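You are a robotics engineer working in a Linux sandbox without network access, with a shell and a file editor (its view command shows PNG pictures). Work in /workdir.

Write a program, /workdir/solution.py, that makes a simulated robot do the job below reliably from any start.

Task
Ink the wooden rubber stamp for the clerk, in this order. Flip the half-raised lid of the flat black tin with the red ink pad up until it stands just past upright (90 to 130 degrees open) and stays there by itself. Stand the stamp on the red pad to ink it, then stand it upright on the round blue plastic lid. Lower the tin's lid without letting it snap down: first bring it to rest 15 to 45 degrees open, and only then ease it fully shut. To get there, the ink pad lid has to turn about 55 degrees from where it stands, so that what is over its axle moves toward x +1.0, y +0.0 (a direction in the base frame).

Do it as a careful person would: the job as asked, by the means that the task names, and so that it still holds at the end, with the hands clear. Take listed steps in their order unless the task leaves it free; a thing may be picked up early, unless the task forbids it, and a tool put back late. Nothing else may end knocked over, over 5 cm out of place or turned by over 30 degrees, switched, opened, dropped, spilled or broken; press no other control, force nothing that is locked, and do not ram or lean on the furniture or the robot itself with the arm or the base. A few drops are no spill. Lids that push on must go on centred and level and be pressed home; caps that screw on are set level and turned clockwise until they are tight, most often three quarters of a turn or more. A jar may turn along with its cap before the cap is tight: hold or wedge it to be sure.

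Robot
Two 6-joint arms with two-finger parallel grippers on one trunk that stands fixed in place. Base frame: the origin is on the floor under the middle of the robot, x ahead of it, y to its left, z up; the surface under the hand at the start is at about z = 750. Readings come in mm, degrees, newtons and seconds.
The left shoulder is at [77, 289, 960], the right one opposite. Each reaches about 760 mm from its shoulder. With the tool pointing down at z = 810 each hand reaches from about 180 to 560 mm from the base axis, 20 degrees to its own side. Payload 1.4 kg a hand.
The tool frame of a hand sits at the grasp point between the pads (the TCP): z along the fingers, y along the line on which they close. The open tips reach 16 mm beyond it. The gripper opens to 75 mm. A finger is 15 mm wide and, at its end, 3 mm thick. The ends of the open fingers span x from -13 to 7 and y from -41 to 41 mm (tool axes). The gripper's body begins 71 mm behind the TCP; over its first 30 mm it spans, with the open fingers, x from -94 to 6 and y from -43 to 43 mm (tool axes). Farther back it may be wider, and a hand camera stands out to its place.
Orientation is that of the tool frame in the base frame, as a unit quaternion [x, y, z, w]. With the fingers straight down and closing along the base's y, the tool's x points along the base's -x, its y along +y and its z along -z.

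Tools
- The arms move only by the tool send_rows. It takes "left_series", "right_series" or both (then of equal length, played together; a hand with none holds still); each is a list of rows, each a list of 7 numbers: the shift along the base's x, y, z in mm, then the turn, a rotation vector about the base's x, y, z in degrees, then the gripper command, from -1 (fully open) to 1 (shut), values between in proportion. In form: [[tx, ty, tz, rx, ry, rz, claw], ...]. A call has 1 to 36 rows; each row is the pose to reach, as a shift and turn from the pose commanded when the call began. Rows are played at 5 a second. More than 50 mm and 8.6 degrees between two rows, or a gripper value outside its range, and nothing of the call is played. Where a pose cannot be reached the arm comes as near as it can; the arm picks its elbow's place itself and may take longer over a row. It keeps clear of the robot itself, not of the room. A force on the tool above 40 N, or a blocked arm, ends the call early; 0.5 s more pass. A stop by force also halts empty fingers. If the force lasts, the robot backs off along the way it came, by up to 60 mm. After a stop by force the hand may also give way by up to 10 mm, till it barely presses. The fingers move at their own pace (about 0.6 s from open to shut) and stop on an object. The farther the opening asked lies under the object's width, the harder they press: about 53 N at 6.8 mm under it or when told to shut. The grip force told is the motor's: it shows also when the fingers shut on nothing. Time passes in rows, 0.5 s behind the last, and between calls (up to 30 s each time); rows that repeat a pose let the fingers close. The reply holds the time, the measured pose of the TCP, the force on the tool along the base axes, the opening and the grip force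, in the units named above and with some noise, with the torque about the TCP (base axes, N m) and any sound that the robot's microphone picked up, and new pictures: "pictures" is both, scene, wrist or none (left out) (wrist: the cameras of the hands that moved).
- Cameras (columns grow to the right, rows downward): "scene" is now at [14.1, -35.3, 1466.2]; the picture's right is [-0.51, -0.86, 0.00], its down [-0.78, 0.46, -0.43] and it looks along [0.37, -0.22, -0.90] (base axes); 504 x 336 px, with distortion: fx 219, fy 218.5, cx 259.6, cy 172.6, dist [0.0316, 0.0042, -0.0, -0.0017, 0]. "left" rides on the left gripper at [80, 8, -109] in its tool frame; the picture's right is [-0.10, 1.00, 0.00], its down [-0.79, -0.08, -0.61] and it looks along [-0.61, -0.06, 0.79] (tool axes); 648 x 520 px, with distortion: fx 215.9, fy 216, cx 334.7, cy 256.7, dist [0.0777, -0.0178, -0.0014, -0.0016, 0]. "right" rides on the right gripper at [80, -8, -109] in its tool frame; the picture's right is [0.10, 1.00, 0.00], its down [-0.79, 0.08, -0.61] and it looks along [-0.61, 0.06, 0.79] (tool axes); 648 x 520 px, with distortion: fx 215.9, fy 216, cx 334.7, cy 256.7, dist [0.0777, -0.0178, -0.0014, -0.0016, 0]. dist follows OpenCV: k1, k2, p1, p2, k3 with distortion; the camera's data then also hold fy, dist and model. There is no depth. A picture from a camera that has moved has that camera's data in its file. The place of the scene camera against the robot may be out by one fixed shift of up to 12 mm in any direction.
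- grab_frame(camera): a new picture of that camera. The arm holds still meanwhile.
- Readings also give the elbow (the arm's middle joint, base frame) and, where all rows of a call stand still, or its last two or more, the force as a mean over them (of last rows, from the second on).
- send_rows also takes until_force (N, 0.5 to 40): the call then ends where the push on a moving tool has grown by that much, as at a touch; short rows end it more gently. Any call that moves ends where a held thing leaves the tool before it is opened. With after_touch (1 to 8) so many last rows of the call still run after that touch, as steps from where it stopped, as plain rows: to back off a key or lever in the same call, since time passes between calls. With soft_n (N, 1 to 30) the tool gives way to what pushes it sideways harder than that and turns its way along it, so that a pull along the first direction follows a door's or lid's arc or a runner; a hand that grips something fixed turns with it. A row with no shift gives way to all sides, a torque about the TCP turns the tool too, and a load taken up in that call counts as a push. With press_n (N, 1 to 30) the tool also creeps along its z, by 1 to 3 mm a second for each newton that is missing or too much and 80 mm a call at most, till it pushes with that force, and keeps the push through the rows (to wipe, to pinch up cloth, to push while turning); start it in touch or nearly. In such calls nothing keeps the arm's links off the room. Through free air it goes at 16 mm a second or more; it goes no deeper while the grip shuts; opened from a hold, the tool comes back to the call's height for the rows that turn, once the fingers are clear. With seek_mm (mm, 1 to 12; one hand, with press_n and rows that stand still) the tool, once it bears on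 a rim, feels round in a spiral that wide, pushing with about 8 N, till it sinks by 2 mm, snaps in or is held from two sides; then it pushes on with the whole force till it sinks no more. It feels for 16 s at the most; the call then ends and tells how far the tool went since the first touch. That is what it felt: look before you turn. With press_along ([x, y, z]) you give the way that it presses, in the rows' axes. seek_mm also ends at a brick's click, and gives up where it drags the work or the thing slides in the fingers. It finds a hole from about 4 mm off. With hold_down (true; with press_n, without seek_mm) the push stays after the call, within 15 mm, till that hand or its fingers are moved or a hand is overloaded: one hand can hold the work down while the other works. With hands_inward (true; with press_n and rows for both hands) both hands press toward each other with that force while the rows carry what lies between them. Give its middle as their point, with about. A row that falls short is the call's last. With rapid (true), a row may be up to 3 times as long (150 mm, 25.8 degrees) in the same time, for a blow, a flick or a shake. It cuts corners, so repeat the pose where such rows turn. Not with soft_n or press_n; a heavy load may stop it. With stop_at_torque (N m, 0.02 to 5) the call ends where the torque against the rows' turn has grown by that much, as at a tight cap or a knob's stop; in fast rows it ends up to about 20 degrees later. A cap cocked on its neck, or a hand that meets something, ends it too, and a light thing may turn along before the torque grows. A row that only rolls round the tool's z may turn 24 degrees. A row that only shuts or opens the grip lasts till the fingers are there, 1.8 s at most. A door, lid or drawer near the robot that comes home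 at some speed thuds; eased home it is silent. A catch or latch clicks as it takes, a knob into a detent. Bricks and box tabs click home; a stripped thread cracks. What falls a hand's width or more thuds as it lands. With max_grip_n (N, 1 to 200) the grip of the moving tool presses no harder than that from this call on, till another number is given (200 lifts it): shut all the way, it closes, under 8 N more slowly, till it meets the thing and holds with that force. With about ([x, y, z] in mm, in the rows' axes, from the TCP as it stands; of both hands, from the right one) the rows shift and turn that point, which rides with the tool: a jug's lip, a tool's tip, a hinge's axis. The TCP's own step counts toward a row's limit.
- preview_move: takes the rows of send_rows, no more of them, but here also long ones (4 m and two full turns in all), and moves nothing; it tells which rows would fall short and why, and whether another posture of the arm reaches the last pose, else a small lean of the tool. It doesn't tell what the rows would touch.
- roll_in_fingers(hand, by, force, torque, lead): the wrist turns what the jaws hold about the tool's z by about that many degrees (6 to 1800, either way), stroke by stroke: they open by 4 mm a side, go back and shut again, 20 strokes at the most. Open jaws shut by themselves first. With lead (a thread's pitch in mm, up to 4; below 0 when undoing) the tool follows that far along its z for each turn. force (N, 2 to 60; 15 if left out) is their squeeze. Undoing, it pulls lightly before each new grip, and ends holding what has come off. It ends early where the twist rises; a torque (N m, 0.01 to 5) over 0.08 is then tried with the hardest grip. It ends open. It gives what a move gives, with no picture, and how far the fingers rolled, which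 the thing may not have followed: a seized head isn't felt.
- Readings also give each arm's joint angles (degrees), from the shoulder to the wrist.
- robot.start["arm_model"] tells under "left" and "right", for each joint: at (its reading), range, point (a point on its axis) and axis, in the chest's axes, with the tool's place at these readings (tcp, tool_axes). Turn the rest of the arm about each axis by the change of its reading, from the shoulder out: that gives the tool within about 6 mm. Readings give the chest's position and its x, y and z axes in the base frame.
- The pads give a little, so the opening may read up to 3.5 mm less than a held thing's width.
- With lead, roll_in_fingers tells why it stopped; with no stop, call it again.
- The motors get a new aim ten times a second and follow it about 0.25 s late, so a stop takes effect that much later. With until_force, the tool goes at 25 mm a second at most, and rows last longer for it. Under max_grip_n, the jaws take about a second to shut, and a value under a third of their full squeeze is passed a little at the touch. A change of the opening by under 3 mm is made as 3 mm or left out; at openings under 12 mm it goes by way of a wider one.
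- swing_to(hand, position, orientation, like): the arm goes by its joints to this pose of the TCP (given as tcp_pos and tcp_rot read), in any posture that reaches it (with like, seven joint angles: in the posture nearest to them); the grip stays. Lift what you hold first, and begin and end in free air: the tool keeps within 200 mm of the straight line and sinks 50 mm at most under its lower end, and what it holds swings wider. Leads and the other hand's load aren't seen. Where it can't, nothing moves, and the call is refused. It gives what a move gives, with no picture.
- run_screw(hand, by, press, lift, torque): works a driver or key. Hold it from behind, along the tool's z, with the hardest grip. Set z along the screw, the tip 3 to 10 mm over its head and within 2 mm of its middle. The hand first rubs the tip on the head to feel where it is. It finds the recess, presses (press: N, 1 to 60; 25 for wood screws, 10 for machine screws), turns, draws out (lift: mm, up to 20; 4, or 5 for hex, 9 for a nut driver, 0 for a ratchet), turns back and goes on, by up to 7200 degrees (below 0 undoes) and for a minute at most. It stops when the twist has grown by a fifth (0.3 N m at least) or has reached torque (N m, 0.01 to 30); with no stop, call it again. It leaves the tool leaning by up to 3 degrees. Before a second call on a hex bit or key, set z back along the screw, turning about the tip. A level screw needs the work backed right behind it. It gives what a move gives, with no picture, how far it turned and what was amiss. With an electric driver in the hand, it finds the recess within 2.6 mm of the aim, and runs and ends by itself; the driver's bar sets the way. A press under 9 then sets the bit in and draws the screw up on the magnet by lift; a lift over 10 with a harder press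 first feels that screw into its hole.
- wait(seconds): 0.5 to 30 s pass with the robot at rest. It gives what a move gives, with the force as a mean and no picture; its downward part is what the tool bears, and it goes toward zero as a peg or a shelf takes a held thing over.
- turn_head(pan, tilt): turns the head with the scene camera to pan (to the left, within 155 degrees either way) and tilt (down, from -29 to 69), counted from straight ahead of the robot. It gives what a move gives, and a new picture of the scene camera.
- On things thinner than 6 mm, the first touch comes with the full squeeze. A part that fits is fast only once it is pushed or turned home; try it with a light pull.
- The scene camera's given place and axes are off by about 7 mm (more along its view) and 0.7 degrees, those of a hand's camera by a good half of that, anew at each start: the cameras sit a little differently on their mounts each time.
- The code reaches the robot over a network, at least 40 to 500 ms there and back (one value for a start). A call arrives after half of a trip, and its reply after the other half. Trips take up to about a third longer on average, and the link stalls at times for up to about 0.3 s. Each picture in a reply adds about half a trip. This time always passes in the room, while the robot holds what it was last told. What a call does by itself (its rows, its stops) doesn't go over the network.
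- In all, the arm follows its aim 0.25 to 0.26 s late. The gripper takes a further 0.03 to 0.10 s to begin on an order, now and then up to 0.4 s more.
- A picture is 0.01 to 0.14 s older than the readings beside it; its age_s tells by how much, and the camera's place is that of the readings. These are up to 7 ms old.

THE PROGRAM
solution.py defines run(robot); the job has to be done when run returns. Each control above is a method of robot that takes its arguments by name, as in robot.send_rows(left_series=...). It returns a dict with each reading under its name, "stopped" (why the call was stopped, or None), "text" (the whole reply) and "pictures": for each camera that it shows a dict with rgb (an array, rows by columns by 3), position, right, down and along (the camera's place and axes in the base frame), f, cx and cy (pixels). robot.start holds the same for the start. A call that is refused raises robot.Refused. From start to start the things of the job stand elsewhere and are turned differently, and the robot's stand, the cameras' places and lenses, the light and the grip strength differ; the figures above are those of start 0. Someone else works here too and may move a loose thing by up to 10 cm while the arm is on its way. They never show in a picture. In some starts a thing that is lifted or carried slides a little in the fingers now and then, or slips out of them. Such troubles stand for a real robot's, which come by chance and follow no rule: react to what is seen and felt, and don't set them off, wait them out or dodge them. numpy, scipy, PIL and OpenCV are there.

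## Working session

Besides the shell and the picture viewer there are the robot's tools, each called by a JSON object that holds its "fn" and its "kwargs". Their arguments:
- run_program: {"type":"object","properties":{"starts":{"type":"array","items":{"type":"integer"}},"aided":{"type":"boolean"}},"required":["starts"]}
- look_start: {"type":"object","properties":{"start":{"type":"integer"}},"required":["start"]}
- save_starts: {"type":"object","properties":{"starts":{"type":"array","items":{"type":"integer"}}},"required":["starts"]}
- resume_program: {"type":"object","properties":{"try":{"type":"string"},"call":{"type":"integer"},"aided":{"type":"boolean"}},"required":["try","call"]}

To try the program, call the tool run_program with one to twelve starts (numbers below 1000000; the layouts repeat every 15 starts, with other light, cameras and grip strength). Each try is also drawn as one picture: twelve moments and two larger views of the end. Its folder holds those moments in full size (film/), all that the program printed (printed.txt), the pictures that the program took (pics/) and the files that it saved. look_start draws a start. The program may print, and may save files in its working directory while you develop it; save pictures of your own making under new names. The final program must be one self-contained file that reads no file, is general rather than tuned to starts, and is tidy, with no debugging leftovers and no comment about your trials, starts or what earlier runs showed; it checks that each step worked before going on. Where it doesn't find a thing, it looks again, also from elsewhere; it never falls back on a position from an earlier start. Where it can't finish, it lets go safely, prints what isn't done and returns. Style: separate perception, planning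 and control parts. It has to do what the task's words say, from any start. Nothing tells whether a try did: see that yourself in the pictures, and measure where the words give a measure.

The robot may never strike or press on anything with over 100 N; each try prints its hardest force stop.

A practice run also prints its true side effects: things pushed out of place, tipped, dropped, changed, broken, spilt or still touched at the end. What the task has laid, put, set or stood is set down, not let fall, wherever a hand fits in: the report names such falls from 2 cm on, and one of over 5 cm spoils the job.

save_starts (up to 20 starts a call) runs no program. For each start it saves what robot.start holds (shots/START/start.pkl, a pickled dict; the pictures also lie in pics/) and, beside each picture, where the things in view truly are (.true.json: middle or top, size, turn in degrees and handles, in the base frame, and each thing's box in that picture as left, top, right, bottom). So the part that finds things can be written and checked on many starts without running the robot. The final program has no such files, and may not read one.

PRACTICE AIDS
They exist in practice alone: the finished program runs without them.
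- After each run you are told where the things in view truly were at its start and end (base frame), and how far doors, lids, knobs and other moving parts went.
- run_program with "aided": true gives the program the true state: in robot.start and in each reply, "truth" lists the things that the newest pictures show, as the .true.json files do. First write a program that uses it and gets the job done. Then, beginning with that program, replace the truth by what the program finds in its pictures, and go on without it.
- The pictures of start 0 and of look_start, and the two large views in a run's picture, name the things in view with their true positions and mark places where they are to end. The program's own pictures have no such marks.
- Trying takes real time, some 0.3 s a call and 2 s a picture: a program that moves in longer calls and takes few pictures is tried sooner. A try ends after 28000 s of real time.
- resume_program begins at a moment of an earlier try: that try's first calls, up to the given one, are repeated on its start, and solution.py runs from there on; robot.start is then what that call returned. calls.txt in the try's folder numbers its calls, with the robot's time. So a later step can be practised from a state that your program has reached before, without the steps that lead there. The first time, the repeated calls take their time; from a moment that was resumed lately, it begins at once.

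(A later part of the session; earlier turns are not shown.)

```bash
cd /workdir && cat src/b_perception.py
```

```text
# ======================================================================================
# Perception
# ======================================================================================

# Which colour cue drops across the outline of a material, by what lies beside it.
EDGE_CUES = {('tin', None): 'dark', ('finger', None): 'dark',
             ('pad', None): 'red', ('pad', 'tin'): 'red', ('blue', None): 'blue',
             ('wood', None): 'yellow', ('wood', 'tin'): 'yellow', ('wood', 'pad'): 'yellow',
             ('wood', 'blue'): 'yellow', ('wood', 'rubber'): 'yellow', ('label', 'wood'): 'pale'}

Outline = namedtuple('Outline', 'body points pixels normals cues slack')
Fit = namedtuple('Fit', 'belief share count surprise')


def sample(image, pixels):
    pixels = pixels.astype(np.float32)
    return cv2.remap(image, pixels[..., 0], pixels[..., 1], cv2.INTER_LINEAR, borderMode=cv2.BORDER_REPLICATE)


class Picture:
    """A hand camera's picture with its lens and its colour cues."""

    def __init__(self, data, hand, opening):
        self.hand, self.opening = hand, opening
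        axes = np.array([data['right'], data['down'], data['along']]).T
        self.read_camera = pose(data['position'], turn(turn_vector(axes)))
        self.focal = np.array([data['f'], data.get('fy', data['f'])])
        self.centre = np.array([data['cx'], data['cy']])
        self.distortion = np.array(data.get('dist', np.zeros(5)), float)
        rgb = np.asarray(data['rgb'], np.float32)
        self.size = np.array(rgb.shape[1::-1])
        self.colour = cv2.GaussianBlur(rgb, (0, 0), 0.7)
        red, green, blue = cv2.split(np.log(cv2.GaussianBlur(rgb, (0, 0), 1.0) + 10))
        yellow = 3.0 * (green - blue) - 1.5 * (red - green)
        self.cues = {'dark': 0.7 * (blue - red) - 0.15 * (red + green + blue), 'red': 1.2 * (red - green),
                     'blue': 0.7 * (blue - red), 'yellow': yellow, 'pale': blue - red}
        self.soft_cues = {name: cv2.GaussianBlur(cue, (0, 0), 1.3) for name, cue in self.cues.items()}

    def project(self, points):
        x, y = (points[:, :2] / np.maximum(points[:, 2:], 1e-3)).T
        k1, k2, p1, p2, k3 = self.distortion
        r2 = np.minimum(x * x + y * y, 4.0)
        gain = 1 + r2 * (k1 + r2 * (k2 + r2 * k3))
        return np.stack([x * gain + 2 * p1 * x * y + p2 * (r2 + 2 * x * x),
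                         y * gain + 2 * p2 * x * y + p1 * (r2 + 2 * y * y)], -1) * self.focal + self.centre

    def rays(self, pixels):
        flat = ((pixels - self.centre) / self.focal).reshape(-1, 1, 2)
        flat = cv2.undistortPoints(flat, np.eye(3), self.distortion).reshape(-1, 2)
        return unit(np.c_[flat, np.ones(len(flat))])

    def blobs(self, name):
        """Compact patches that stand out in a cue, as (contrast, pixels), clearest first."""
        cue, found = self.soft_cues[name], []
        for level in np.arange(np.percentile(cue, 40), cue.max(), 0.08):
            count, labels, boxes, _ = cv2.connectedComponentsWithStats((cue > level).astype(np.uint8))
            for label in range(1, count):
                left, top, width, height, area = boxes[label]
                if area < 60 or area > cue.size / 4 or area < 0.2 * width * height:
                    continue
                window = np.s_[max(top - 7, 0):top + height + 7, max(left - 7, 0):left + width + 7]
                patch = (labels[window] == label).astype(np.uint8)
                ring = cv2.dilate(patch, np.ones((13, 13))) > cv2.dilate(patch, np.ones((5, 5)))
                contrast = np.median(cue[window][patch > 0]) - np.percentile(cue[window][ring], 75)
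                if contrast > 0.12:
                    corner = (window[1].start, window[0].start)
                    found.append((contrast, np.argwhere(patch)[:, ::-1] + np.array(corner, float)))
        return sorted(found, key=lambda blob: -blob[0])

    def trace(self, frames, bodies, gap=2.5):
        """Points along the visible outlines of some bodies; frames has all bodies in camera axes."""
        eyes = {body: place_of(inv(frame)) for body, frame in frames.items()}
        parts = [(body, solid) for body in frames for solid in SHAPES[body]]
        owner, own, points, outward = [], [], [], []
        for index, (body, solid) in enumerate(parts):
            if body not in bodies:
                continue
            starts, ends = solid.rim(eyes[body])
            a, b = put(frames[body], starts), put(frames[body], ends)
            counts = np.minimum(length(self.project(a) - self.project(b)), 400) / gap
            counts = np.where((a[:, 2] > 15) & (b[:, 2] > 15), counts, 0)
            passed = np.r_[0, np.cumsum(counts)]
            marks = np.arange(0.5, passed[-1])
            edge = np.searchsorted(passed, marks) - 1
            local = starts[edge] + ((marks - passed[edge]) / counts[edge])[:, None] * (ends - starts)[edge]
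            seen = put(frames[body], local)
            side = unit(np.cross((b - a)[edge], seen))
            side *= np.sign(dot(seen - put(frames[body], [solid.middle]), side))[:, None]
            owner.append(np.full(len(local), index))
            own.append(local)
            points.append(seen)
            outward.append(side)
        owner, own, points, outward = map(np.concatenate, (owner, own, points, outward))
        along = np.cross(outward, unit(points))
        outward *= length(points)[:, None] / self.focal[0]
        rays = unit(np.concatenate([points + pixels * outward for pixels in (-0.4, 2.2, -2.5)]))
        depths = np.array([solid.depth(eyes[body], rays @ axes_of(frames[body])) for body, solid in parts])
        on, beside, within = np.where(np.isfinite(depths.min(0)), depths.argmin(0), -1).reshape(3, -1)
        material = [solid.material for _, solid in parts] + [None]
        cues = np.array(['' if material[i] == 'label' and material[o] != 'label'
                         else EDGE_CUES.get((material[o], material[b]), '')
                         for o, b, i in zip(owner, beside, within)], dtype='U8')
        pixels = self.project(points)
        normals = unit(self.project(points + along) - pixels)[:, ::-1] * (1, -1)
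        normals *= np.sign(dot(self.project(points + outward) - pixels, normals))[:, None]
        keep = (on == owner) & (cues != '') & ((pixels > 6) & (pixels < self.size - 7)).all(1)
        body = np.array([bodies.index(parts[i][0]) for i in owner[keep]], int)
        # Close up, the shapes' own inexactness spans more pixels.
        slack = np.maximum(1.0, 0.5 * self.focal[0] / length(points[keep]))
        return Outline(body, own[keep], pixels[keep], normals[keep], cues[keep], slack)

    def best_shift(self, outline, reach):
        """The shift of the whole outline that suits the cues best, and how well it does."""
        steps = np.arange(-(reach // 2), reach // 2 + 1) * 2.0
        shifts = np.stack(grid(steps, steps), -1)
        score = np.zeros(len(shifts))
        for name in set(outline.cues):
            chosen = outline.cues == name
            at, out = outline.pixels[chosen, None] + shifts, 2.5 * outline.normals[chosen, None]
            drop = sample(self.soft_cues[name], at - out) - sample(self.soft_cues[name], at + out)
            score += (np.clip(drop, -0.15, 0.35) - 0.1).sum(0)
        return shifts[score.argmax()], score.max()

    def edges(self, outline, shift, reach):
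        """Per outline point: how far out along its normal the edge lies, and whether it is clear."""
        steps = np.arange(-reach - 3, reach + 3.1, 0.5)
        across = outline.normals[:, None, ::-1] * (1, -1)
        probes = outline.pixels[:, None] + shift + steps[:, None] * outline.normals[:, None]
        profile = np.zeros(probes.shape[:2])
        for name in set(outline.cues):
            chosen = outline.cues == name
            profile[chosen] = np.mean([sample(self.cues[name], (probes + k * across)[chosen]) for k in (-1, 0, 1)], 0)
        drop, steps, rows = profile[:, :-6] - profile[:, 6:], steps[3:-3], np.arange(len(probes))
        merit = np.minimum(drop, 0.25 + 0.3 * drop) * (1 - 0.4 * (steps / (reach + 1.5)) ** 2)
        rough = merit[:, 3:-3].argmax(1) + 3
        # The cue tells which edge is meant; the full colour, which is sharper, tells where it lies.
        colour = np.mean([sample(self.colour, probes + k * across) for k in (-1, 0, 1)], 0)
        change = colour[rows, rough] - colour[rows, rough + 6]
        slope = dot(colour[:, :-2] - colour[:, 2:], change[:, None])[:, 2:-2]
        peak = np.where(np.abs(np.arange(len(steps)) - rough[:, None]) <= 2, slope, -np.inf).argmax(1)
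        before, top, after = (slope[rows, peak + k] for k in (-1, 0, 1))
        fine = np.clip(0.5 * (before - after) / np.minimum(before - 2 * top + after, -1e-6), -1, 1)
        return steps[peak] + 0.5 * fine + outline.normals @ shift, drop[rows, rough] > 0.12


class Belief:
    """The estimate of the things' poses and of the errors of the arms and their cameras."""

    PLAY = np.array([1.0, 1.0, 1.0, 0.25, 0.25, 0.25])

    def __init__(self, table):
        spreads = {'table': [10], 'tin': [1] * 4, 'blue': [1] * 2, 'stamp': [1] * 6}
        for hand in HANDS:
            spreads[hand, 'arm'] = [2.2] * 6 + [6] * 3 + [0.7] * 3
            spreads[hand, 'play'] = self.PLAY
            spreads[hand, 'mount'] = [3, 3, 6, 0.3, 0.3, 0.3]
        ends = np.cumsum([len(spread) for spread in spreads.values()])
        self.slots = {name: np.arange(end - len(spreads[name]), end) for name, end in zip(spreads, ends)}
        self.values = np.zeros(ends[-1])
        self.values[self.slots['table']] = table
        self.covariance = np.diag(np.concatenate(list(spreads.values())) ** 2.0)
        self.known = set()
        self.stamp_guess, self.holder, self.picked_at = pose(), None, ()

    def __getitem__(self, name):
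        return self.values[self.slots[name]]

    def copy(self):
        other = copy.copy(self)
        other.values, other.covariance, other.known = self.values.copy(), self.covariance.copy(), set(self.known)
        return other

    def spread(self, name):
        return np.sqrt(np.diag(self.covariance)[self.slots[name]])

    def fade(self, name, keep, fresh):
        """Scales a part of the estimate and adds fresh doubt to it."""
        slot = self.slots[name]
        self.values[slot] *= keep
        self.covariance[slot] *= keep
        self.covariance[:, slot] *= keep
        self.covariance[slot, slot] += np.square(fresh)

    def reset(self, name, values, spread):
        self.fade(name, 0.0, spread)
        self.values[self.slots[name]] = values
        self.known.add(name)

    def set_stamp(self, frame, spread, holder=None):
        """The frame is in the holding tool's axes, or else in the base frame."""
        self.stamp_guess, self.holder = frame if holder else shifted(frame, -self.table * UP), holder
        self.reset('stamp', 0.0, spread)

    def stand_stamp(self, place, yaw, spread):
        """The stamp should stand upright here, on whatever is under it."""
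        self.set_stamp(pose((*place[:2], self.support(place) + KNOB_HEIGHT), turn(yaw * UP)), spread)

    def lay_stamp(self, place, yaw, side, spread):
        """The stamp should lie on one of its long sides here."""
        axes = turn(yaw * UP) @ turn(side * 88 * X_AXIS)
        self.set_stamp(pose((*place, self.support(place) + KNOB_RADIUS) + 35 * axes[:, 2], axes), spread)

    def take_hold(self, hand, tool):
        """The fingers have shut on the knob and centred it between them."""
        self.picked_at += (place_of(self.stamp),)
        held = inv(tool) @ self.stamp
        self.set_stamp(shifted(held, -place_of(held)[1] * Y_AXIS), (1.5, 0.5, 1.5, 1.5, 2, 2), hand)

    def let_go(self, tool, spread):
        stamp = tool @ self.stamp
        if is_fallen(stamp):
            self.set_stamp(stamp, spread)
        else:
            self.stand_stamp(put(stamp, SOLE).mean(0), heading(axes_of(stamp)[:, 0]), spread)

    def expect_lid(self, angle, spread):
        """After a push the lid should stand near this angle, and the tin may have slid."""
        self.values[self.slots['tin'][3]] = angle
        self.fade('tin', 1.0, [3, 2, 2, spread])

    def support(self, place):
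        """The height of what a thing would stand on at this place."""
        place = np.r_[place[:2], self.table]
        if 'tin' in self.known and (abs(put(inv(self.tin), [place])[0, :2]) < (36, 55)).all():
            return self.table + PAD_HEIGHT
        if 'blue' in self.known and length(place - place_of(self.blue)) < BLUE_RADIUS:
            return self.table + BLUE_HEIGHT
        return self.table

    @property
    def table(self):
        return self['table'][0]

    @property
    def lid_angle(self):
        return self['tin'][3]

    @property
    def tin(self):
        x, y, yaw, _ = self['tin']
        return pose((x, y, self.table), turn(yaw * UP))

    @property
    def blue(self):
        return pose((*self['blue'], self.table))

    @property
    def stamp(self):
        """In the holding tool's axes while it is held."""
        frame = nudged(self.stamp_guess, self['stamp'])
        return frame if self.holder else shifted(frame, self.table * UP)

    def error(self, hand, basis):
        return basis @ self[hand, 'arm'] + self[hand, 'play']


class Eyes:
    """Keeps the belief up to date with pictures of the hand cameras."""

    MATCH, FEWEST, MOST_SURPRISE = 0.62, 25, 30.0

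    def __init__(self, start, kinematics, read_tools, table):
        self.kinematics = kinematics
        self.belief = Belief(table)
        self.mounts = {hand: inv(read_tools[hand]) @ Picture(start['pictures'][hand], hand, 0).read_camera
                       for hand in HANDS}
        self.posture = {hand: kinematics[hand].home for hand in HANDS}

    def true_tool(self, hand, read):
        return nudged(read, self.belief.error(hand, self.kinematics[hand].error_basis(read)))

    def read_tool(self, hand, true):
        """What the arm has to read for its tool to be truly at this pose."""
        read = true
        for _ in range(2):
            read = nudged(true, -self.belief.error(hand, self.kinematics[hand].error_basis(read)))
        return read

    def see(self, picture, wanted=()):
        """Takes in a picture and tells which things it confirms. Wanted things are searched for
        all over it when they aren't where they were believed to be."""
        hand = picture.hand
        self.picture, self.read = picture, picture.read_camera @ inv(self.mounts[hand])
        self.basis = self.kinematics[hand].error_basis(self.read)
        posture = self.kinematics[hand].inverse(self.read)
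        keep = 0.97 * np.exp(-length(posture - self.posture[hand]) / 40)
        self.posture[hand] = posture
        self.belief.fade((hand, 'play'), keep, Belief.PLAY * np.sqrt(1 - keep ** 2))
        if self.belief.spread((hand, 'mount'))[2] > 0.8:
            self._take(self._fit(self.belief, 'fingers', 12))
        seen = set()
        for thing in THINGS:
            if thing in self.belief.known and self._take(self._track(thing)):
                seen.add(thing)
        for thing in THINGS:
            if thing in wanted and thing not in seen and self._take(self._search(thing)):
                seen.add(thing)
        return seen

    def in_view(self, thing):
        """Whether the last picture had to show a thing plainly, were it where it is believed to be."""
        outline = self._outline(self.belief, thing)
        return outline is not None and len(outline.pixels) > 3 * self.FEWEST

    def _good(self, fit):
        return fit and fit.share >= self.MATCH and fit.count >= self.FEWEST and fit.surprise <= self.MOST_SURPRISE

    def _take(self, fit):
        if self._good(fit):
            self.belief = fit.belief
        return self._good(fit)

    def _camera(self, belief):
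        """The camera's pose in the tool's frame, and the tool's in the base frame."""
        hand = self.picture.hand
        return self.mounts[hand] @ nudged(pose(), belief[hand, 'mount']), nudged(self.read, belief.error(hand, self.basis))

    def _frames(self, belief):
        """The poses of all known bodies in camera axes."""
        mount, tool = self._camera(belief)
        from_tool, half = inv(mount), self.picture.opening / 2 * Y_AXIS
        from_base = from_tool @ inv(tool)
        frames = {'palm': from_tool, 'finger+': from_tool @ pose(half), 'finger-': from_tool @ pose(-half)}
        if 'tin' in belief.known:
            frames['tin'] = from_base @ belief.tin
            frames['lid'] = lid_pose(frames['tin'], belief.lid_angle)
        if 'blue' in belief.known:
            frames['blue'] = from_base @ belief.blue
        if 'stamp' in belief.known and belief.holder in (None, self.picture.hand):
            frames['stamp'] = (from_tool if belief.holder else from_base) @ belief.stamp
        return frames

    def _outline(self, belief, thing):
        frames = self._frames(belief)
        if BODIES[thing][0] not in frames:
            return None
        outline = self.picture.trace(frames, BODIES[thing])
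        return outline if len(outline.pixels) >= 12 else None

    def _slopes(self, belief, thing, outline):
        """How far each outline point moves along its normal with each number of the estimate."""
        hand = self.picture.hand
        names = [(hand, 'mount')]
        if thing != 'fingers':
            names += [thing, 'table', (hand, 'arm'), (hand, 'play')]
        trial, slopes = belief.copy(), np.zeros((len(outline.pixels), len(belief.values)))
        for index in np.concatenate([belief.slots[name] for name in names]):
            trial.values[index] += 0.01
            frames = self._frames(trial)
            frames = np.array([frames[body] for body in BODIES[thing]])[outline.body]
            pixels = self.picture.project(apply(axes_of(frames), outline.points) + place_of(frames))
            slopes[:, index] = dot(pixels - outline.pixels, outline.normals) / 0.01
            trial.values[index] = belief.values[index]
        return slopes

    def _fit(self, prior, thing, reach, start=None):
        """Moves the estimate until the thing's outline lies on the picture's edges."""
        belief = (start or prior).copy()
        outline = self._outline(belief, thing)
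        if outline is None:
            return None
        shift, _ = self.picture.best_shift(outline, reach)
        stiffness = inv(prior.covariance)
        for band in (6, 5, 4, 3, 2, 2):
            offsets, clear = self.picture.edges(outline, shift, band)
            slopes, step = self._slopes(belief, thing, outline), np.zeros(len(belief.values))
            misses, scale = offsets - outline.normals @ shift, band / 3 * outline.slack
            for _ in range(3):
                weights = clear / (1 + (misses / scale) ** 2) / (2.2 * scale) ** 2
                total = stiffness + slopes.T @ (weights[:, None] * slopes)
                step = np.linalg.solve(total, slopes.T @ (weights * offsets) + stiffness @ (prior.values - belief.values))
                misses = offsets - slopes @ step
            belief.values += step
            outline, shift = self._outline(belief, thing), np.zeros(2)
            if outline is None:
                return None
        covariance = inv(total)
        belief.covariance = (covariance + covariance.T) / 2
        offsets, clear = self.picture.edges(outline, shift, 3)
        matched, change = clear & (np.abs(offsets) < 1.6 * outline.slack), belief.values - prior.values
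        return Fit(belief, matched.mean(), matched.sum(), change @ stiffness @ change)

    def _ranked(self, beliefs, thing, reach):
        """The beliefs that show the thing, those first whose outline suits the picture best."""
        outlines = [(belief, self._outline(belief, thing)) for belief in beliefs]
        scored = [(self.picture.best_shift(outline, reach)[1], belief) for belief, outline in outlines if outline]
        return [belief for _, belief in sorted(scored, key=lambda pair: -pair[0])]

    def _track(self, thing):
        """Looks for a thing about where it is believed to be."""
        prior = self.belief.copy()
        # The lid's glossy rim can mislead a single view, so each picture judges its angle anew.
        prior.fade(thing, 1.0, (0.1, 0.1, 0.1, 4.0) if thing == 'tin' else 0.1)
        outline = self._outline(prior, thing)
        if outline is None:
            return None
        slopes = self._slopes(prior, thing, outline)
        doubt = np.sqrt(np.percentile(dot(slopes @ prior.covariance, slopes), 75))
        reach = int(np.clip(3 * doubt + 4, 6, 44))
        starts = [prior]
        if thing == 'tin':
            angles = prior.lid_angle + np.linspace(-2.5, 2.5, 11) * prior.spread('tin')[3]
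            starts = [self._varied(prior, 'tin', (0, 0, 0, angle - prior.lid_angle))
                      for angle in np.unique(np.clip(angles, 0, 180))]
        elif thing == 'stamp':
            starts.append(self._reversed_stamp(prior))
        best = self._ranked(starts, thing, reach)[0]
        return self._fit(best if thing == 'stamp' else prior, thing, reach, best)

    @staticmethod
    def _varied(belief, name, by):
        other = belief.copy()
        other.values[other.slots[name]] += by
        return other

    @staticmethod
    def _reversed_stamp(belief):
        """The same belief with the stamp's label on its other side."""
        other = belief.copy()
        other.stamp_guess = belief.stamp_guess @ pose(axes=turn(180 * UP))
        return other

    def _search(self, thing):
        """Looks for a thing all over the picture, in its likelier poses first."""
        rounds = {'tin': self._tin_guesses, 'blue': self._blue_guesses, 'stamp': self._stamp_guesses}[thing]()
        fits, best = [], None
        for guesses in rounds:
            fits += [self._fit(guess, thing, 16) for guess in self._ranked(guesses, thing, 16)[:4]]
            fits = [fit for fit in fits if self._good(fit) and fit.share > 0.7 and fit.count > 45]
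            best = max(fits, key=lambda fit: fit.count * (fit.share - 0.55), default=None)
            if best and best.share > 0.85:
                break
        return best

    def _patches(self, cue, height, smallest, largest, most):
        """Blobs of a cue as points on a level over the table, if their area there is plausible."""
        mount, tool = self._camera(self.belief)
        camera, patches = tool @ mount, []
        for _, pixels in self.picture.blobs(cue):
            rays = self.picture.rays(pixels) @ axes_of(camera).T
            if rays[:, 2].max() > -0.1:
                continue
            far = (self.belief.table + height - place_of(camera)[2]) / rays[:, 2]
            points = (place_of(camera) + far[:, None] * rays)[:, :2]
            area = np.sum(far ** 2 * (rays @ axes_of(camera)[:, 2]) ** 3) / self.picture.focal.prod()
            middle = points.mean(0)
            if (smallest < area < largest and middle[0] > 150 and length(middle) < 850
                    and all(length(middle - other.mean(0)) > 18 for other in patches)):
                patches.append(points)
        return patches[:most]

    def _supposing(self, change, *arguments):
        """A copy of the belief with a change made to it."""
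        belief = self.belief.copy()
        change(belief, *arguments)
        return belief

    def _tin_guesses(self):
        """At red patches; a low lid hides the pad, so with that also round the place where it was."""
        known, by_pad, nearby = 'tin' in self.belief.known, [], []
        for points in self._patches('red', PAD_HEIGHT, 300, 8000, 3):
            middle, (a, b), angle = cv2.minAreaRect(points.astype(np.float32))
            by_pad += [(*middle, wrap(angle + (90 if a > b else 0), 180)), (*middle, 0.0)]
        if known:
            nearby = list(self.belief['tin'][:3] + np.stack(grid(*[range(-90, 91, 30)] * 2, [0]), -1))
        for angles in ([self.belief.lid_angle], (0, 30, 55, 80, 105, 130)) if known else [(40, 55, 70)]:
            yield [self._supposing(Belief.reset, 'tin', (*place, angle), (40, 40, 15, 12))
                   for angle in angles for place in by_pad + (nearby if angle < 40 else [])]

    def _blue_guesses(self):
        yield [self._supposing(Belief.reset, 'blue', place, 40)
               for points in self._patches('blue', BLUE_HEIGHT, 800, 13000, 3)
               for place in (cv2.minEnclosingCircle(points.astype(np.float32))[0], points.mean(0))]

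    def _stamp_guesses(self):
        """Swung between the fingers; or at wooden patches, standing, else tilted or fallen over."""
        belief, yaws = self.belief, range(0, 360, 30)
        if belief.holder:
            yield [self._supposing(Belief.set_stamp, nudged(belief.stamp, np.r_[0, 0, 0, swing * Y_AXIS]),
                                   (5, 1, 5, 6, 10, 10), belief.holder) for swing in range(-45, 46, 15)]
            return
        places = [points.mean(0) for points in self._patches('yellow', 35, 350, 3500, 5)]
        yield [self._supposing(Belief.stand_stamp, place, yaw, (40, 40, 1, 0.3, 0.3, 25))
               for place in places for yaw in yaws]
        if 'stamp' in belief.known:
            loose = (40, 40, 5, 8, 8, 25)
            yield [self._supposing(Belief.stand_stamp, place, yaw, loose) for place in places for yaw in yaws]
            yield [self._supposing(Belief.lay_stamp, points.mean(0), yaw, side, loose)
                   for points in self._patches('yellow', KNOB_RADIUS, 350, 4500, 5)
                   for yaw in yaws for side in (1, -1)]
```

```bash
cd /workdir && cat src/c_planning.py
```

```text
# ======================================================================================
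# Planning
# ======================================================================================

Push = namedtuple('Push', 'hand axes opening end raising')
Grasp = namedtuple('Grasp', 'hand axes opening')
Site = namedtuple('Site', 'name point yaw penalty upright', defaults=(0.0, True))
Delivery = namedtuple('Delivery', 'site path opening cost')

CAMERA = np.array([80.0, 0.0, -109.0])
GRIP_POINT = np.array([-3.0, 0.0, 0.0])
SIGHT = np.c_[np.linspace(GRIP_POINT, CAMERA, 14)[2:], np.full(12, 5.0)]


def finger_points(opening, steps=(10, 6, 2)):
    """Points along the fingers' edges, in the tool's frame."""
    points = []
    for side in (1, -1):
        for index, count in enumerate(steps):
            near, far = np.array(finger_cut(index, side)), np.array(finger_cut(index + 1, side))
            points += [near + k / count * (far - near) + side * opening / 2 * Y_AXIS for k in range(count)]
    return np.concatenate(points)


def hand_balls(opening, held=None):
    """The hand and the stamp that it holds as balls: x, y, z, radius in the tool's frame."""
    points = finger_points(opening, (4, 3, 2))
    if held is not None:
        points = np.r_[points, put(held, np.stack(grid((-32, -16, 0, 16, 32), (-13, 13), (-63, -44)), -1))]
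    body = [(x, y, -88, 22) for x in (-76, -44, -12) for y in (-42, 0, 42)]
    body += [(-44, 0, -130, 36), (-44, 0, -175, 38), (-44, 0, -225, 48), (-44, 0, -275, 48)]
    body += [(40, 0, -115, 24), (*CAMERA, 34)]
    return np.r_[np.c_[points, np.zeros(len(points))], body]


def box_gap(points, frame, low, high):
    local = (points - place_of(frame)) @ axes_of(frame)
    beyond = np.maximum(np.subtract(low, local), local - high)
    return length(np.maximum(beyond, 0)) + np.minimum(beyond.max(-1), 0)


def drum_gap(points, frame, radius, low, high):
    local = (points - place_of(frame)) @ axes_of(frame)
    beyond = np.stack([length(local[..., :2]) - radius, np.maximum(low - local[..., 2], local[..., 2] - high)], -1)
    return length(np.maximum(beyond, 0)) + np.minimum(beyond.max(-1), 0)


def gaps(belief, points, skip=()):
    """How far points are from the table and from what is on it.

    Away from the things of the job the desk is taken to be cluttered."""
    found, area = {'table': points[..., 2] - belief.table}, list(belief.picked_at)
    if 'tin' in belief.known:
        found['tin'] = box_gap(points, belief.tin, (-37, -55, 0), (38, 55, PAD_HEIGHT))
        found['lid'] = box_gap(points, lid_pose(belief.tin, belief.lid_angle),
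                               (-LID_LENGTH, -55, LID_INSIDE), (0, 55, LID_OUTSIDE))
        area += list(put(belief.tin, [(-150, 0, 0), (80, 0, 0)]))
    if 'blue' in belief.known:
        found['blue'] = drum_gap(points, belief.blue, BLUE_RADIUS, 0, BLUE_HEIGHT)
        area.append(place_of(belief.blue))
    if 'stamp' in belief.known and not belief.holder:
        found['block'] = box_gap(points, belief.stamp, (-32, -13, -KNOB_HEIGHT), (32, 13, -43))
        found['handle'] = drum_gap(points, belief.stamp, KNOB_RADIUS, -43, KNOB_RADIUS)
        area.append(place_of(belief.stamp))
    found['clutter'] = found['table'] - 95
    if area:
        outwards = apply(turn_about(UP, np.arange(0, 360, 30)), X_AXIS).T
        bounds = (np.r_[area, np.array(area) - 150 * X_AXIS] @ outwards).max(0)
        found['clutter'] = np.maximum(found['clutter'], 115 - (points @ outwards - bounds).max(-1))
    return np.min([gap for name, gap in found.items() if name not in skip], 0)


class Planner:
    """Chooses poses and paths of a hand's tool, as it truly has to stand."""

    LEAST_ROOM, LEAST_GAP = 3.0, 3.5
    MOST_TWIST = 30.0
    CARRY_HEIGHT = 17.0
    OPENINGS = (56, 0), (43, 4)

    def __init__(self, eyes):
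        self.eyes, self.kinematics = eyes, eyes.kinematics
        self.shunned = {hand: [] for hand in HANDS}

    @property
    def belief(self):
        return self.eyes.belief

    def room(self, hand, tools):
        return self.kinematics[hand].room(self.kinematics[hand].inverse(self.eyes.read_tool(hand, tools)))

    def gap(self, tools, balls, skip=()):
        return (gaps(self.belief, put(tools, balls[:, :3]), skip) - balls[:, 3]).min(-1)

    def cost(self, hand, paths, balls, skip=()):
        """Per path: grows towards joint limits and obstacles, and is endless at them.

        Paths by poses at which trouble came cost more, so that a step is tried in another way."""
        room = self.room(hand, paths).min(-1)
        gap = np.zeros(room.shape)
        reached = room > self.LEAST_ROOM
        if reached.any():
            gap[reached] = self.gap(paths[reached], balls, skip).min(-1)
        fine = reached & (gap > self.LEAST_GAP)
        cost = np.where(fine, 60 / np.clip(room, 1, 25) + 120 / np.clip(gap, 1, 30), np.inf)
        for tool in self.shunned[hand]:
            miss = difference(paths, tool)
            cost += 15 * ((length(miss[..., :3]) < 50) & (length(miss[..., 3:]) < 15)).any(-1)
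        return cost

    def bearing(self, hand, point):
        return heading(point - self.kinematics[hand].points[0])

    def distance(self, hand, point):
        return length(point - self.kinematics[hand].points[0])

    # Free moves and views

    def rest(self, hand):
        """Drawn in beside the work, high over the table."""
        base = self.kinematics[hand].points[0]
        return pose((base[0] + 190, base[1] + 20 * np.sign(base[1]), self.belief.table + 250),
                    tool_axes(-25 * np.sign(base[1]), 0))

    def above(self, hand, tool):
        """Straight up from a pose to over the things, as far as the arm reaches."""
        tools = shifted(tool, np.linspace(0, max(self.belief.table + 135 - place_of(tool)[2], 0), 10)[:, None] * UP)
        reached = self.room(hand, tools) > 1
        return tools[np.flatnonzero(reached)[-1]] if reached.any() else tool

    def route(self, hand, start, end, opening):
        """A path by the joints, over the lowest arch that keeps clear."""
        arm, balls, ends = self.kinematics[hand], hand_balls(opening), np.array([start, end])
        limits = np.c_[arm.limits[:, 0] + 2, arm.limits[:, 1] - 2]
        limits[2, 0] = 20
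        best = None
        for lift in (0, 30, 60, 100, 150):
            tops = shifted(ends, np.maximum(place_of(ends)[:, 2].min() + lift - place_of(ends)[:, 2], lift / 2)[:, None] * UP)
            stops = np.clip(arm.inverse(self.eyes.read_tool(hand, np.array([start, *tops, end]))), *limits.T)
            angles = np.concatenate([np.linspace(a, b, count) for a, b, count in zip(stops, stops[1:], (5, 24, 5))])
            path = self.eyes.true_tool(hand, arm.forward(angles)[0])
            path[0], path[-1] = start, end
            gap = self.gap(path, balls)
            wanted = np.min([gap[i] + 0.25 * length(place_of(path) - place_of(path[i])) for i in (0, -1)], 0)
            lack = (np.minimum(wanted, 35) - gap).max()
            if best is None or lack < best[0]:
                best = lack, path
            if lack < 2:
                break
        return best[1]

    def view(self, point, hands, used=()):
        """A hand and a pose that show a point from above, away from the poses used before."""
        swing, lean, far = grid(range(-45, 46, 15), range(0, 46, 15), (200, 240, 290, 350))
        sight, options = apply(turn_about(Y_AXIS, -18), UP), []
        for hand in hands:
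            axes = tool_axes(self.bearing(hand, point) + swing, lean)
            tools = pose(point - apply(axes, CAMERA + far[:, None] * sight), axes)
            cost = self.cost(hand, tools[:, None], hand_balls(FULL_OPENING)) + far / 40 + abs(lean - 10) / 15 + abs(swing) / 30
            cost += self.distance(hand, point) / 100
            cost[(place_of(tools)[:, 2] < self.belief.table + 130) | (place_of(tools)[:, 0] < 190)] = np.inf
            for other in used:
                cost += 20 * (length(put(tools, [CAMERA]) - put(other, [CAMERA]))[:, 0] < 90)
            options.append((cost.min(), hand, tools[cost.argmin()]))
        cost, hand, tool = min(options, key=lambda option: option[0])
        return (hand, tool) if np.isfinite(cost) else None

    def lookouts(self, near=None):
        """Points spread over the table within reach, the nearest to a place first."""
        points = np.stack(grid((330, 480, 620), range(-300, 301, 150), [self.belief.table]), -1)
        return points[np.argsort(length(points - (points.mean(0) if near is None else near)))]

    # The lid

    @staticmethod
    def touching(push, angles):
        """Poses in the tin's frame at which the fingers hold the lid at these angles.

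        Their tips stay a little short of its edge: inside it to raise it, outside to lower it."""
        lids = lid_pose(pose(), angles)
        own = np.swapaxes(axes_of(lids), -1, -2) @ push.axes[..., None, :, :]
        if push.raising:
            tip, short = (-4.2, 0, 16), 18
        else:
            across = np.clip(own[..., 2:, 2], 0, 1)
            tip, short = (5, 0, 14.5), np.minimum(15, 24 * np.sqrt(1 - across ** 2))
            short = short + push.opening * (0.06 + abs(own[..., :1, 1]) / 2)
        tools = pose((short - LID_LENGTH) * X_AXIS - apply(own, np.array(tip)), own)
        x, _, z = np.moveaxis(put(tools, finger_points(push.opening, (24, 16))), -1, 0)
        if push.raising:
            face = np.where(x > 3 - LID_LENGTH, LID_OUTSIDE - 1.5, LID_INSIDE)
            shift = (face - z).min(-1, where=x > -LID_LENGTH, initial=99)
        else:
            shift = (LID_TOUCH - z).max(-1, where=x > -LID_LENGTH, initial=-99)
        return lids @ shifted(tools, shift[..., None] * UP)

    def stroke(self, push, steps=16):
        """The path of a push: over the lid, beside it, along its arc, beside it again, over it."""
        start, sides = self.belief.lid_angle, []
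        arc = self.touching(push, np.linspace(start, push.end, steps))
        for angle, tool in ((start, arc[..., 0, :, :]), (push.end, arc[..., -1, :, :])):
            if push.raising:
                beside, over = shifted(tool, -22 * X_AXIS), (-15, 0, 45)
            else:
                beside, over = shifted(tool, 15 * apply(turn_about(Y_AXIS, angle), UP) + 8 * UP), (0, 0, 35)
            sides.append(np.stack([beside, shifted(beside, over)], -3))
        return self.belief.tin @ np.concatenate([sides[0][..., ::-1, :, :], arc, sides[1]], -3)

    def push(self, end):
        """The hand, its axes in the tin's frame and its opening for turning the lid to an angle."""
        start = self.belief.lid_angle
        if end == 0:
            leans, liked, opening = range(10, 56, 5), 30, FULL_OPENING
        elif end < start:
            leans, liked, opening = np.arange(0, min(61, 168 - start), 5), 12, 0
        elif start > 30:
            leans, liked, opening = range(35, 71, 5), 45, 0
        else:
            raise Trouble('the lid is too low to get under')
        bearing, lean = grid(range(-50, 51, 10), leans)
        pushes = Push(None, tool_axes(bearing, lean), opening, end, 0 < end > start)
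        paths = self.stroke(pushes, 5)
        costs = {hand: self.cost(hand, paths, hand_balls(opening), ('lid', 'tin')) + abs(lean - liked) / 3
                 + (bearing / 18) ** 2 + self.distance(hand, place_of(self.belief.tin)) / 100 for hand in HANDS}
        hand = min(HANDS, key=lambda hand: costs[hand].min())
        if not np.isfinite(costs[hand].min()):
            raise Trouble('no hand gets at the lid')
        return pushes._replace(hand=hand, axes=pushes.axes[costs[hand].argmin()])

    def easing(self, hand, tool):
        """The turn of the last joint that takes the outer finger's tip just past the shut lid's top."""
        rolls = np.arange(-28, 28.1, 0.5)
        side = -np.copysign(1, dot(axes_of(tool)[:, 1], axes_of(self.belief.tin)[:, 0]))
        tips = put(self.kinematics[hand].rolled(tool, rolls), [(7, side * (FULL_OPENING / 2 + 1), 14.5)])
        return rolls[abs(tips[:, 0, 2] - (self.belief.table + HINGE[2] + LID_TOUCH - 0.3)).argmin()]

    # The stamp

    def site(self, name):
        """Where the knob is when the stamp stands on the tin's pad or on the blue lid, and its heading."""
        if name == 'tin':
            return Site(name, place_of(self.belief.tin) + (PAD_HEIGHT + KNOB_HEIGHT) * UP, self.belief['tin'][2] + 90)
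        return Site(name, place_of(self.belief.blue) + (BLUE_HEIGHT + KNOB_HEIGHT) * UP, None)

    def choices(self, goal, fallen):
        """Lists of sites, the best first: the goal, then free spots on the table to change the grasp at,
        then spots to lay a fallen stamp on with its handle towards the robot."""
        yield [goal]
        corners = np.array([place_of(self.belief.tin), place_of(self.belief.blue)])
        points = corners.mean(0) + np.stack(grid(*[range(-120, 121, 40)] * 2, [0]), -1)

        def free(spots, radius):
            return gaps(self.belief, spots + 10 * UP, ('table', 'block', 'handle')) > radius

        yield [Site('table', point + KNOB_HEIGHT * UP, goal.yaw, 40 + length(point - goal.point) / 20)
               for point in points[free(points, 45) & (abs(points - corners.mean(0)) < 100).all(1)]]
        if fallen:
            yield [Site('table', point + (KNOB_RADIUS + 1) * UP, 180, abs(point[0] - 420) / 10, False)
                   for point in points[free(points, 40) & free(points + 50 * X_AXIS, 45)]]

    def twist_cost(self, site, axes):
        """For a stamp with these axes that doesn't head as it should; far off, it has to be set down anew."""
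        if site.yaw is None:
            return np.zeros(axes.shape[:-2])
        twist = abs(wrap(heading(axes[..., 0]) - site.yaw, 180) if site.upright else wrap(heading(axes[..., 2]) - site.yaw))
        return np.where(twist < self.MOST_TWIST, (twist / 9) ** 2, 25 + twist / 3)

    @staticmethod
    def approach(tools):
        """Straight paths down onto these poses of a grasp."""
        return line(shifted(tools, 70 * unit(UP - axes_of(tools)[..., 2])), tools, 3)

    def grasp(self, goal):
        """A grasp of the standing stamp's knob with which it can be stood on the goal, or nearer to it."""
        for sites in self.choices(goal, is_fallen(self.belief.stamp)):
            rated = []
            for cost, grasp in sorted(self._grasps(sites), key=lambda option: option[0])[:12]:
                tool = self.gripping(grasp)
                held = inv(tool) @ self.belief.stamp
                delivery = self._delivery(grasp.hand, self.hovering(tool, held), held, sites)
                if delivery:
                    rated.append((cost + delivery.cost, grasp))
                if len(rated) == 3:
                    break
            if rated:
                return min(rated, key=lambda option: option[0])[1]
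        raise Trouble('no hand gets at the stamp')

    def _grasps(self, sites):
        """For each hand and lean, the grasp that suits both ends of the move best, with its cost.

        A stamp that isn't upright is taken across its handle, and righted by changing the lean."""
        stamp = self.belief.stamp
        bearings, leans = np.arange(-130, 131, 10.0), np.arange(-65 if is_fallen(stamp) else 0, 66, 5.0)
        axes = tool_axes(*np.meshgrid(bearings, leans, indexing='ij'))
        turns, closing = (bearings - bearings[:, None])[..., None], axes[:, 0, :, 1]
        turned, askew = turn_about(UP, turns) @ axes_of(stamp), abs(closing @ axes_of(stamp)[:, 2])[:, None]
        tilts = np.rint(angle_about(closing, axes_of(stamp)[:, 2], UP) / 5).astype(int)[:, None]

        def costs(hand, knob, opening, skip):
            tools = self.around(knob, axes)
            paths = np.concatenate([self.approach(tools), shifted(tools, 32 * UP)[..., None, :, :]], -3)
            aside = abs(wrap(bearings - self.bearing(hand, knob)))[:, None]
            hidden = self.gap(tools, SIGHT, ('table', 'block', 'handle')) < 0
            return self.cost(hand, paths, hand_balls(opening), skip) + abs(leans - 20) / 15 + aside / 30 + 6 * hidden

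        for hand in HANDS:
            best = [(np.inf, None)] * len(leans)
            for opening, penalty in self.OPENINGS:
                picks = costs(hand, place_of(stamp), opening, ['handle']) + np.where(askew < 0.55, 20 * askew, np.inf)
                for site in sites if np.isfinite(picks.min()) else []:
                    places = costs(hand, site.point, opening, ['handle', 'block']) + site.penalty + penalty
                    places = np.pad(places, ((0, 0), (36, 36)), constant_values=np.inf)
                    places = places[:, np.arange(len(leans)) + 36 - site.upright * tilts].swapaxes(0, 1)
                    total = picks + (places + self.twist_cost(site, turned) + abs(turns) / 60).min(1)
                    for lean, first in enumerate(total.argmin(0)):
                        if total[first, lean] < best[lean][0]:
                            best[lean] = total[first, lean], Grasp(hand, axes[first, lean], opening)
            yield from (option for option in best if option[1])

    def around(self, knob, axes):
        """Poses with the fingers round the knob; a little higher if that lies on something."""
        lift = np.clip(self.belief.support(knob) + 23 - knob[2], 0, 10)
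        return pose(knob + lift * UP - apply(axes, GRIP_POINT), axes)

    def gripping(self, grasp):
        return self.around(place_of(self.belief.stamp), grasp.axes)

    @staticmethod
    def placing(site, axes, held):
        """Poses of the holding tool with the stamp on a site, tilted the least from these axes."""
        if site.upright:
            up = apply(axes, axes_of(held)[:, 2])
            axes = turn(unit(np.cross(up, UP)) * np.degrees(np.arccos(np.clip(up[..., 2:], -1, 1)))) @ axes
        return pose(site.point - apply(axes, place_of(held)), axes)

    def hovering(self, tool, held):
        """The holding tool at the height for carrying the stamp."""
        lowest = put(tool @ held, SOLE)[:, 2].min()
        return shifted(tool, (self.belief.table + PAD_HEIGHT + self.CARRY_HEIGHT - lowest) * UP)

    def delivery(self, hand, tool, held, goal):
        """How to bring the held stamp over the goal, or else over another site; None if there is no way."""
        options = (self._delivery(hand, tool, held, sites) for sites in self.choices(goal, is_fallen(tool @ held)))
        return next(filter(None, options), None)

    def _delivery(self, hand, tool, held, sites):
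        turns, options = np.arange(-150, 151, 5.0), []
        for site in sites:
            tools = self.placing(site, turn_about(UP, turns) @ axes_of(tool), held)
            paths = np.concatenate([self.approach(tools), shifted(tools, 22 * UP)[:, None]], 1)
            aside = abs(wrap(heading(axes_of(tools)[..., 1]) - 90 - self.bearing(hand, site.point)))
            base = site.penalty + self.twist_cost(site, axes_of(tools @ held)) + abs(turns) / 60 + aside / 30
            for opening, penalty in self.OPENINGS:
                cost = base + penalty + self.cost(hand, paths, hand_balls(opening), ('block', 'handle'))
                options.append((cost.min(), site, opening, tools[cost.argmin()]))
        for cost, site, opening, end in sorted(options, key=lambda option: option[0])[:4]:
            carried = np.isfinite(cost) and self._carry(hand, tool, self.hovering(end, held), held)
            if carried:
                return Delivery(site, carried[0], opening, carried[1])
        return None

    def _carry(self, hand, start, end, held):
        """A short way for the held stamp, round the lid rather than over it."""
        ring = apply(turn_about(UP, np.arange(0, 360, 45)), X_AXIS)
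        away, before = np.r_[[0 * UP], 40 * ring, 80 * ring], np.r_[[0 * UP], 105 * ring]
        away, before = np.repeat(away, len(before), 0), np.tile(before, (len(away), 1))
        balls, none = hand_balls(2 * KNOB_RADIUS, held), 0 * away
        for lift in (none, none + 85 * UP):
            stops = [shifted(start, by) for by in (none, lift, lift + away)]
            stops += [shifted(end, by) for by in (lift + before, lift, none)]
            paths = np.concatenate([line(a, b, steps) for a, b, steps in zip(stops, stops[1:], (1, 4, 14, 5, 1))], 1)
            places = place_of(paths)
            cost = self.cost(hand, paths, balls, ('block', 'handle')) + length(np.diff(places, axis=1)).sum(1) / 30
            if np.isfinite(cost.min()):
                midway = (length(places - place_of(start)) > 30) & (length(places - place_of(end)) > 30)
                beside = self.gap(paths, balls, ('table', 'tin', 'blue', 'block', 'handle'))
                cost += 250 / beside.clip(1).min(1, where=midway, initial=35) + lift.max() / 8
                return paths[cost.argmin()], cost.min()
        return None
```

```bash
cd /workdir && cat src/d_control.py; cat dev/sub.py; ls runs; ls runs/019 runs/019/* | head -40
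```

```text
# ======================================================================================
# Control
# ======================================================================================

# Paces: mm and degrees per row.
BRISK, CAREFUL, SLOW = (28.0, 6.0), (13.0, 4.0), (3.5, 1.5)


def read_pose(reading, hand):
    return pose(reading[hand + '_tcp_pos'], Rotation.from_quat(reading[hand + '_tcp_rot']).as_matrix())


class Arm:
    """Moves one hand.

    Each soft joint trails its command by its sag and, against the way it turns, by its friction.
    Both are added to the command, and learnt from where the moves end."""

    MOST_ROWS = 36
    FRICTION = np.array([0.15, 0.6, 0.3, 0.3, 0.15, 0.15])

    def __init__(self, robot, hand, eyes):
        self.robot, self.hand, self.eyes = robot, hand, eyes
        self.kinematics = eyes.kinematics[hand]
        self._note(robot.start)
        self.wanted, self.aim, self.claw = self.read, self.read, self._claw(self.opening)
        self.friction, self.sag, self.way = self.FRICTION, np.zeros(6), np.zeros(6)

    @property
    def tool(self):
        """Where the tool truly is."""
        return self.eyes.true_tool(self.hand, self.read)

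    def follow(self, path, pace):
        """Goes through poses, starting and ending gently."""
        reads = np.concatenate([[self.read], self.eyes.read_tool(self.hand, np.asarray(path))])
        steps = difference(reads[1:], reads[:-1])
        passed = np.r_[0, np.cumsum(np.maximum(length(steps[:, :3]) / pace[0], length(steps[:, 3:]) / pace[1]) + 1e-6)]
        speeds = np.r_[0.3, 0.7, np.ones(int(passed[-1])), 0.6, 0.3, 0.1]
        marks = np.interp(np.cumsum(speeds) / speeds.sum() * passed[-1], passed, np.arange(len(passed)))
        leg = np.minimum(marks.astype(int), len(steps) - 1)
        self._play(self._aims(nudged(reads[leg], (marks - leg)[:, None] * steps[leg])))
        if length(place_of(reads[-1]) - place_of(self.read)) > 6:
            self.pause(0.7)
        miss = np.clip(self.kinematics.inverse(reads[-1]) - self.kinematics.inverse(self.read), -0.6, 0.6)
        self.sag = np.clip(self.sag + 0.4 * miss, -2.5, 2.5)
        self.friction = np.clip(self.friction + 0.3 * miss * self.way, 0.6 * self.FRICTION, 2.2 * self.FRICTION)
        self.wanted = self.read

    def settle(self, target, within=2.0, rounds=5):
        """Goes on correcting until the tool is at the target."""
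        for _ in range(rounds):
            miss = difference(target, self.tool)
            if length(miss[:3]) < within and length(miss[3:]) < 0.7 * within:
                return
            self.follow([target], SLOW)
        if length(place_of(target) - place_of(self.tool)) > within + 6:
            raise Trouble('the hand is held back')

    def go(self, target, pace, within=2.0):
        self.follow([target], pace)
        self.settle(target, within)

    def sink(self, depth, per_row=0.3):
        """Lowers the command straight down, and tells how far the tool went."""
        before, rows = self.read, np.linspace(0, depth, int(np.ceil(depth / per_row)) + 1)[1:, None]
        self._play(self._aims(shifted(self.wanted, -rows * UP), self.wanted))
        return (place_of(before) - place_of(self.read))[2]

    def touch_down(self, expected, per_row):
        """Creeps straight down until something bears the tool, about as far down as expected."""
        stride, steps = 2.5, []
        while sum(steps) < expected + 22 and stride * len(steps) - sum(steps) < 25:
            steps.append(self.sink(stride, per_row))
            sunk, behind = sum(steps), stride * len(steps) - sum(steps)
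            if len(steps) > 1 and sum(steps[-2:]) < 0.6 * stride and (sunk > expected - 2.5 or behind > 14):
                return
        raise Trouble('nothing firm was felt under the hand')

    def roll(self, angle, per_row=0.5):
        """Turns the last joint alone, with the others slack: they would move the fingers in jerks."""
        rolls = np.linspace(0, angle, int(abs(angle) / per_row) + 2)
        self.way = 0.3 * self.way
        self._play(self._aims(self.kinematics.rolled(self.wanted, rolls), self.wanted))

    def grip(self, opening):
        """Sets the fingers, with the arm slack so that it neither pushes nor drifts."""
        self.claw, self.way = self._claw(opening), np.zeros(6)
        self._play(self._aims(np.array([self.read] * 3)))

    def pause(self, seconds):
        self._note(self.robot.wait(seconds=seconds))

    def picture(self):
        return Picture(self.robot.grab_frame(camera=self.hand)['pictures'][self.hand], self.hand, self.opening)

    @staticmethod
    def _claw(opening):
        return float(np.clip(1 - 2 * opening / FULL_OPENING, -1, 1))

    def _note(self, reading):
        self.read, self.opening = read_pose(reading, self.hand), reading[self.hand + '_grip_width']

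    def _aims(self, reads, start=None):
        """The commands that take the reading through these poses."""
        angles = self.kinematics.inverse(np.concatenate([[self.read if start is None else start], reads]))
        self.wanted, leads = reads[-1], []
        for step in np.diff(angles, axis=0):
            self.way = np.clip(self.way + step / 0.12, -1, 1)
            leads.append(self.sag + self.friction * self.way)
        return nudged(reads, apply(self.kinematics.jacobian(angles[1:]), np.array(leads)))

    def _play(self, aims):
        for part in np.array_split(aims, -(-len(aims) // self.MOST_ROWS)):
            rows = np.c_[difference(part, self.aim), np.full(len(part), self.claw)]
            try:
                reply = self.robot.send_rows(**{self.hand + '_series': rows.tolist()}, pictures='none')
            except self.robot.Refused as refusal:
                raise Trouble(f'a move was refused: {refusal}') from refusal
            self._note(reply)
            self.aim = part[-1]
            if reply['stopped']:
                self.aim = self._aims(self.read[None])[0]
                raise Trouble(f"a move was stopped: {reply['stopped']}")


def sub(f,a,b):
    s=open(f).read(); assert s.count(a)==1,(f,a,s.count(a)); open(f,'w').write(s.replace(a,b))
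def between(f,a,z,b):
    s=open(f).read(); assert s.count(a)==1,(f,a,s.count(a)); i=s.index(a); j=s.index(z,i) if z else len(s); open(f,'w').write(s[:i]+b+s[j:])
A,B,C,D,E=['/workdir/src/'+n+'.py' for n in 'a_head b_perception c_planning d_control e_job'.split()]
002_start0
003_start0
004_start0
004_start11
004_start3
004_start5
004_start6
005_start0
006_start0
007_start0
008_start14
008_start4
008_start5
009_start1
009_start2
009_start3
009_start5
009_start7
009_start8
010_start3
011_start3
012_start3
013_start3
014_start3
015_start10
015_start12
015_start13
015_start21
015_start26
015_start9
016_start15
016_start16
016_start17
016_start18
016_start19
016_start20
016_start22
016_start23
017_start0
017_start1
017_start20
017_start7
018_start24
018_start25
018_start27
018_start28
018_start29
018_start7
019_start30
019_start31
019_start32
019_start34
019_start35ls: cannot access 'runs/019': No such file or directory
ls: cannot access 'runs/019/*': No such file or directory
```

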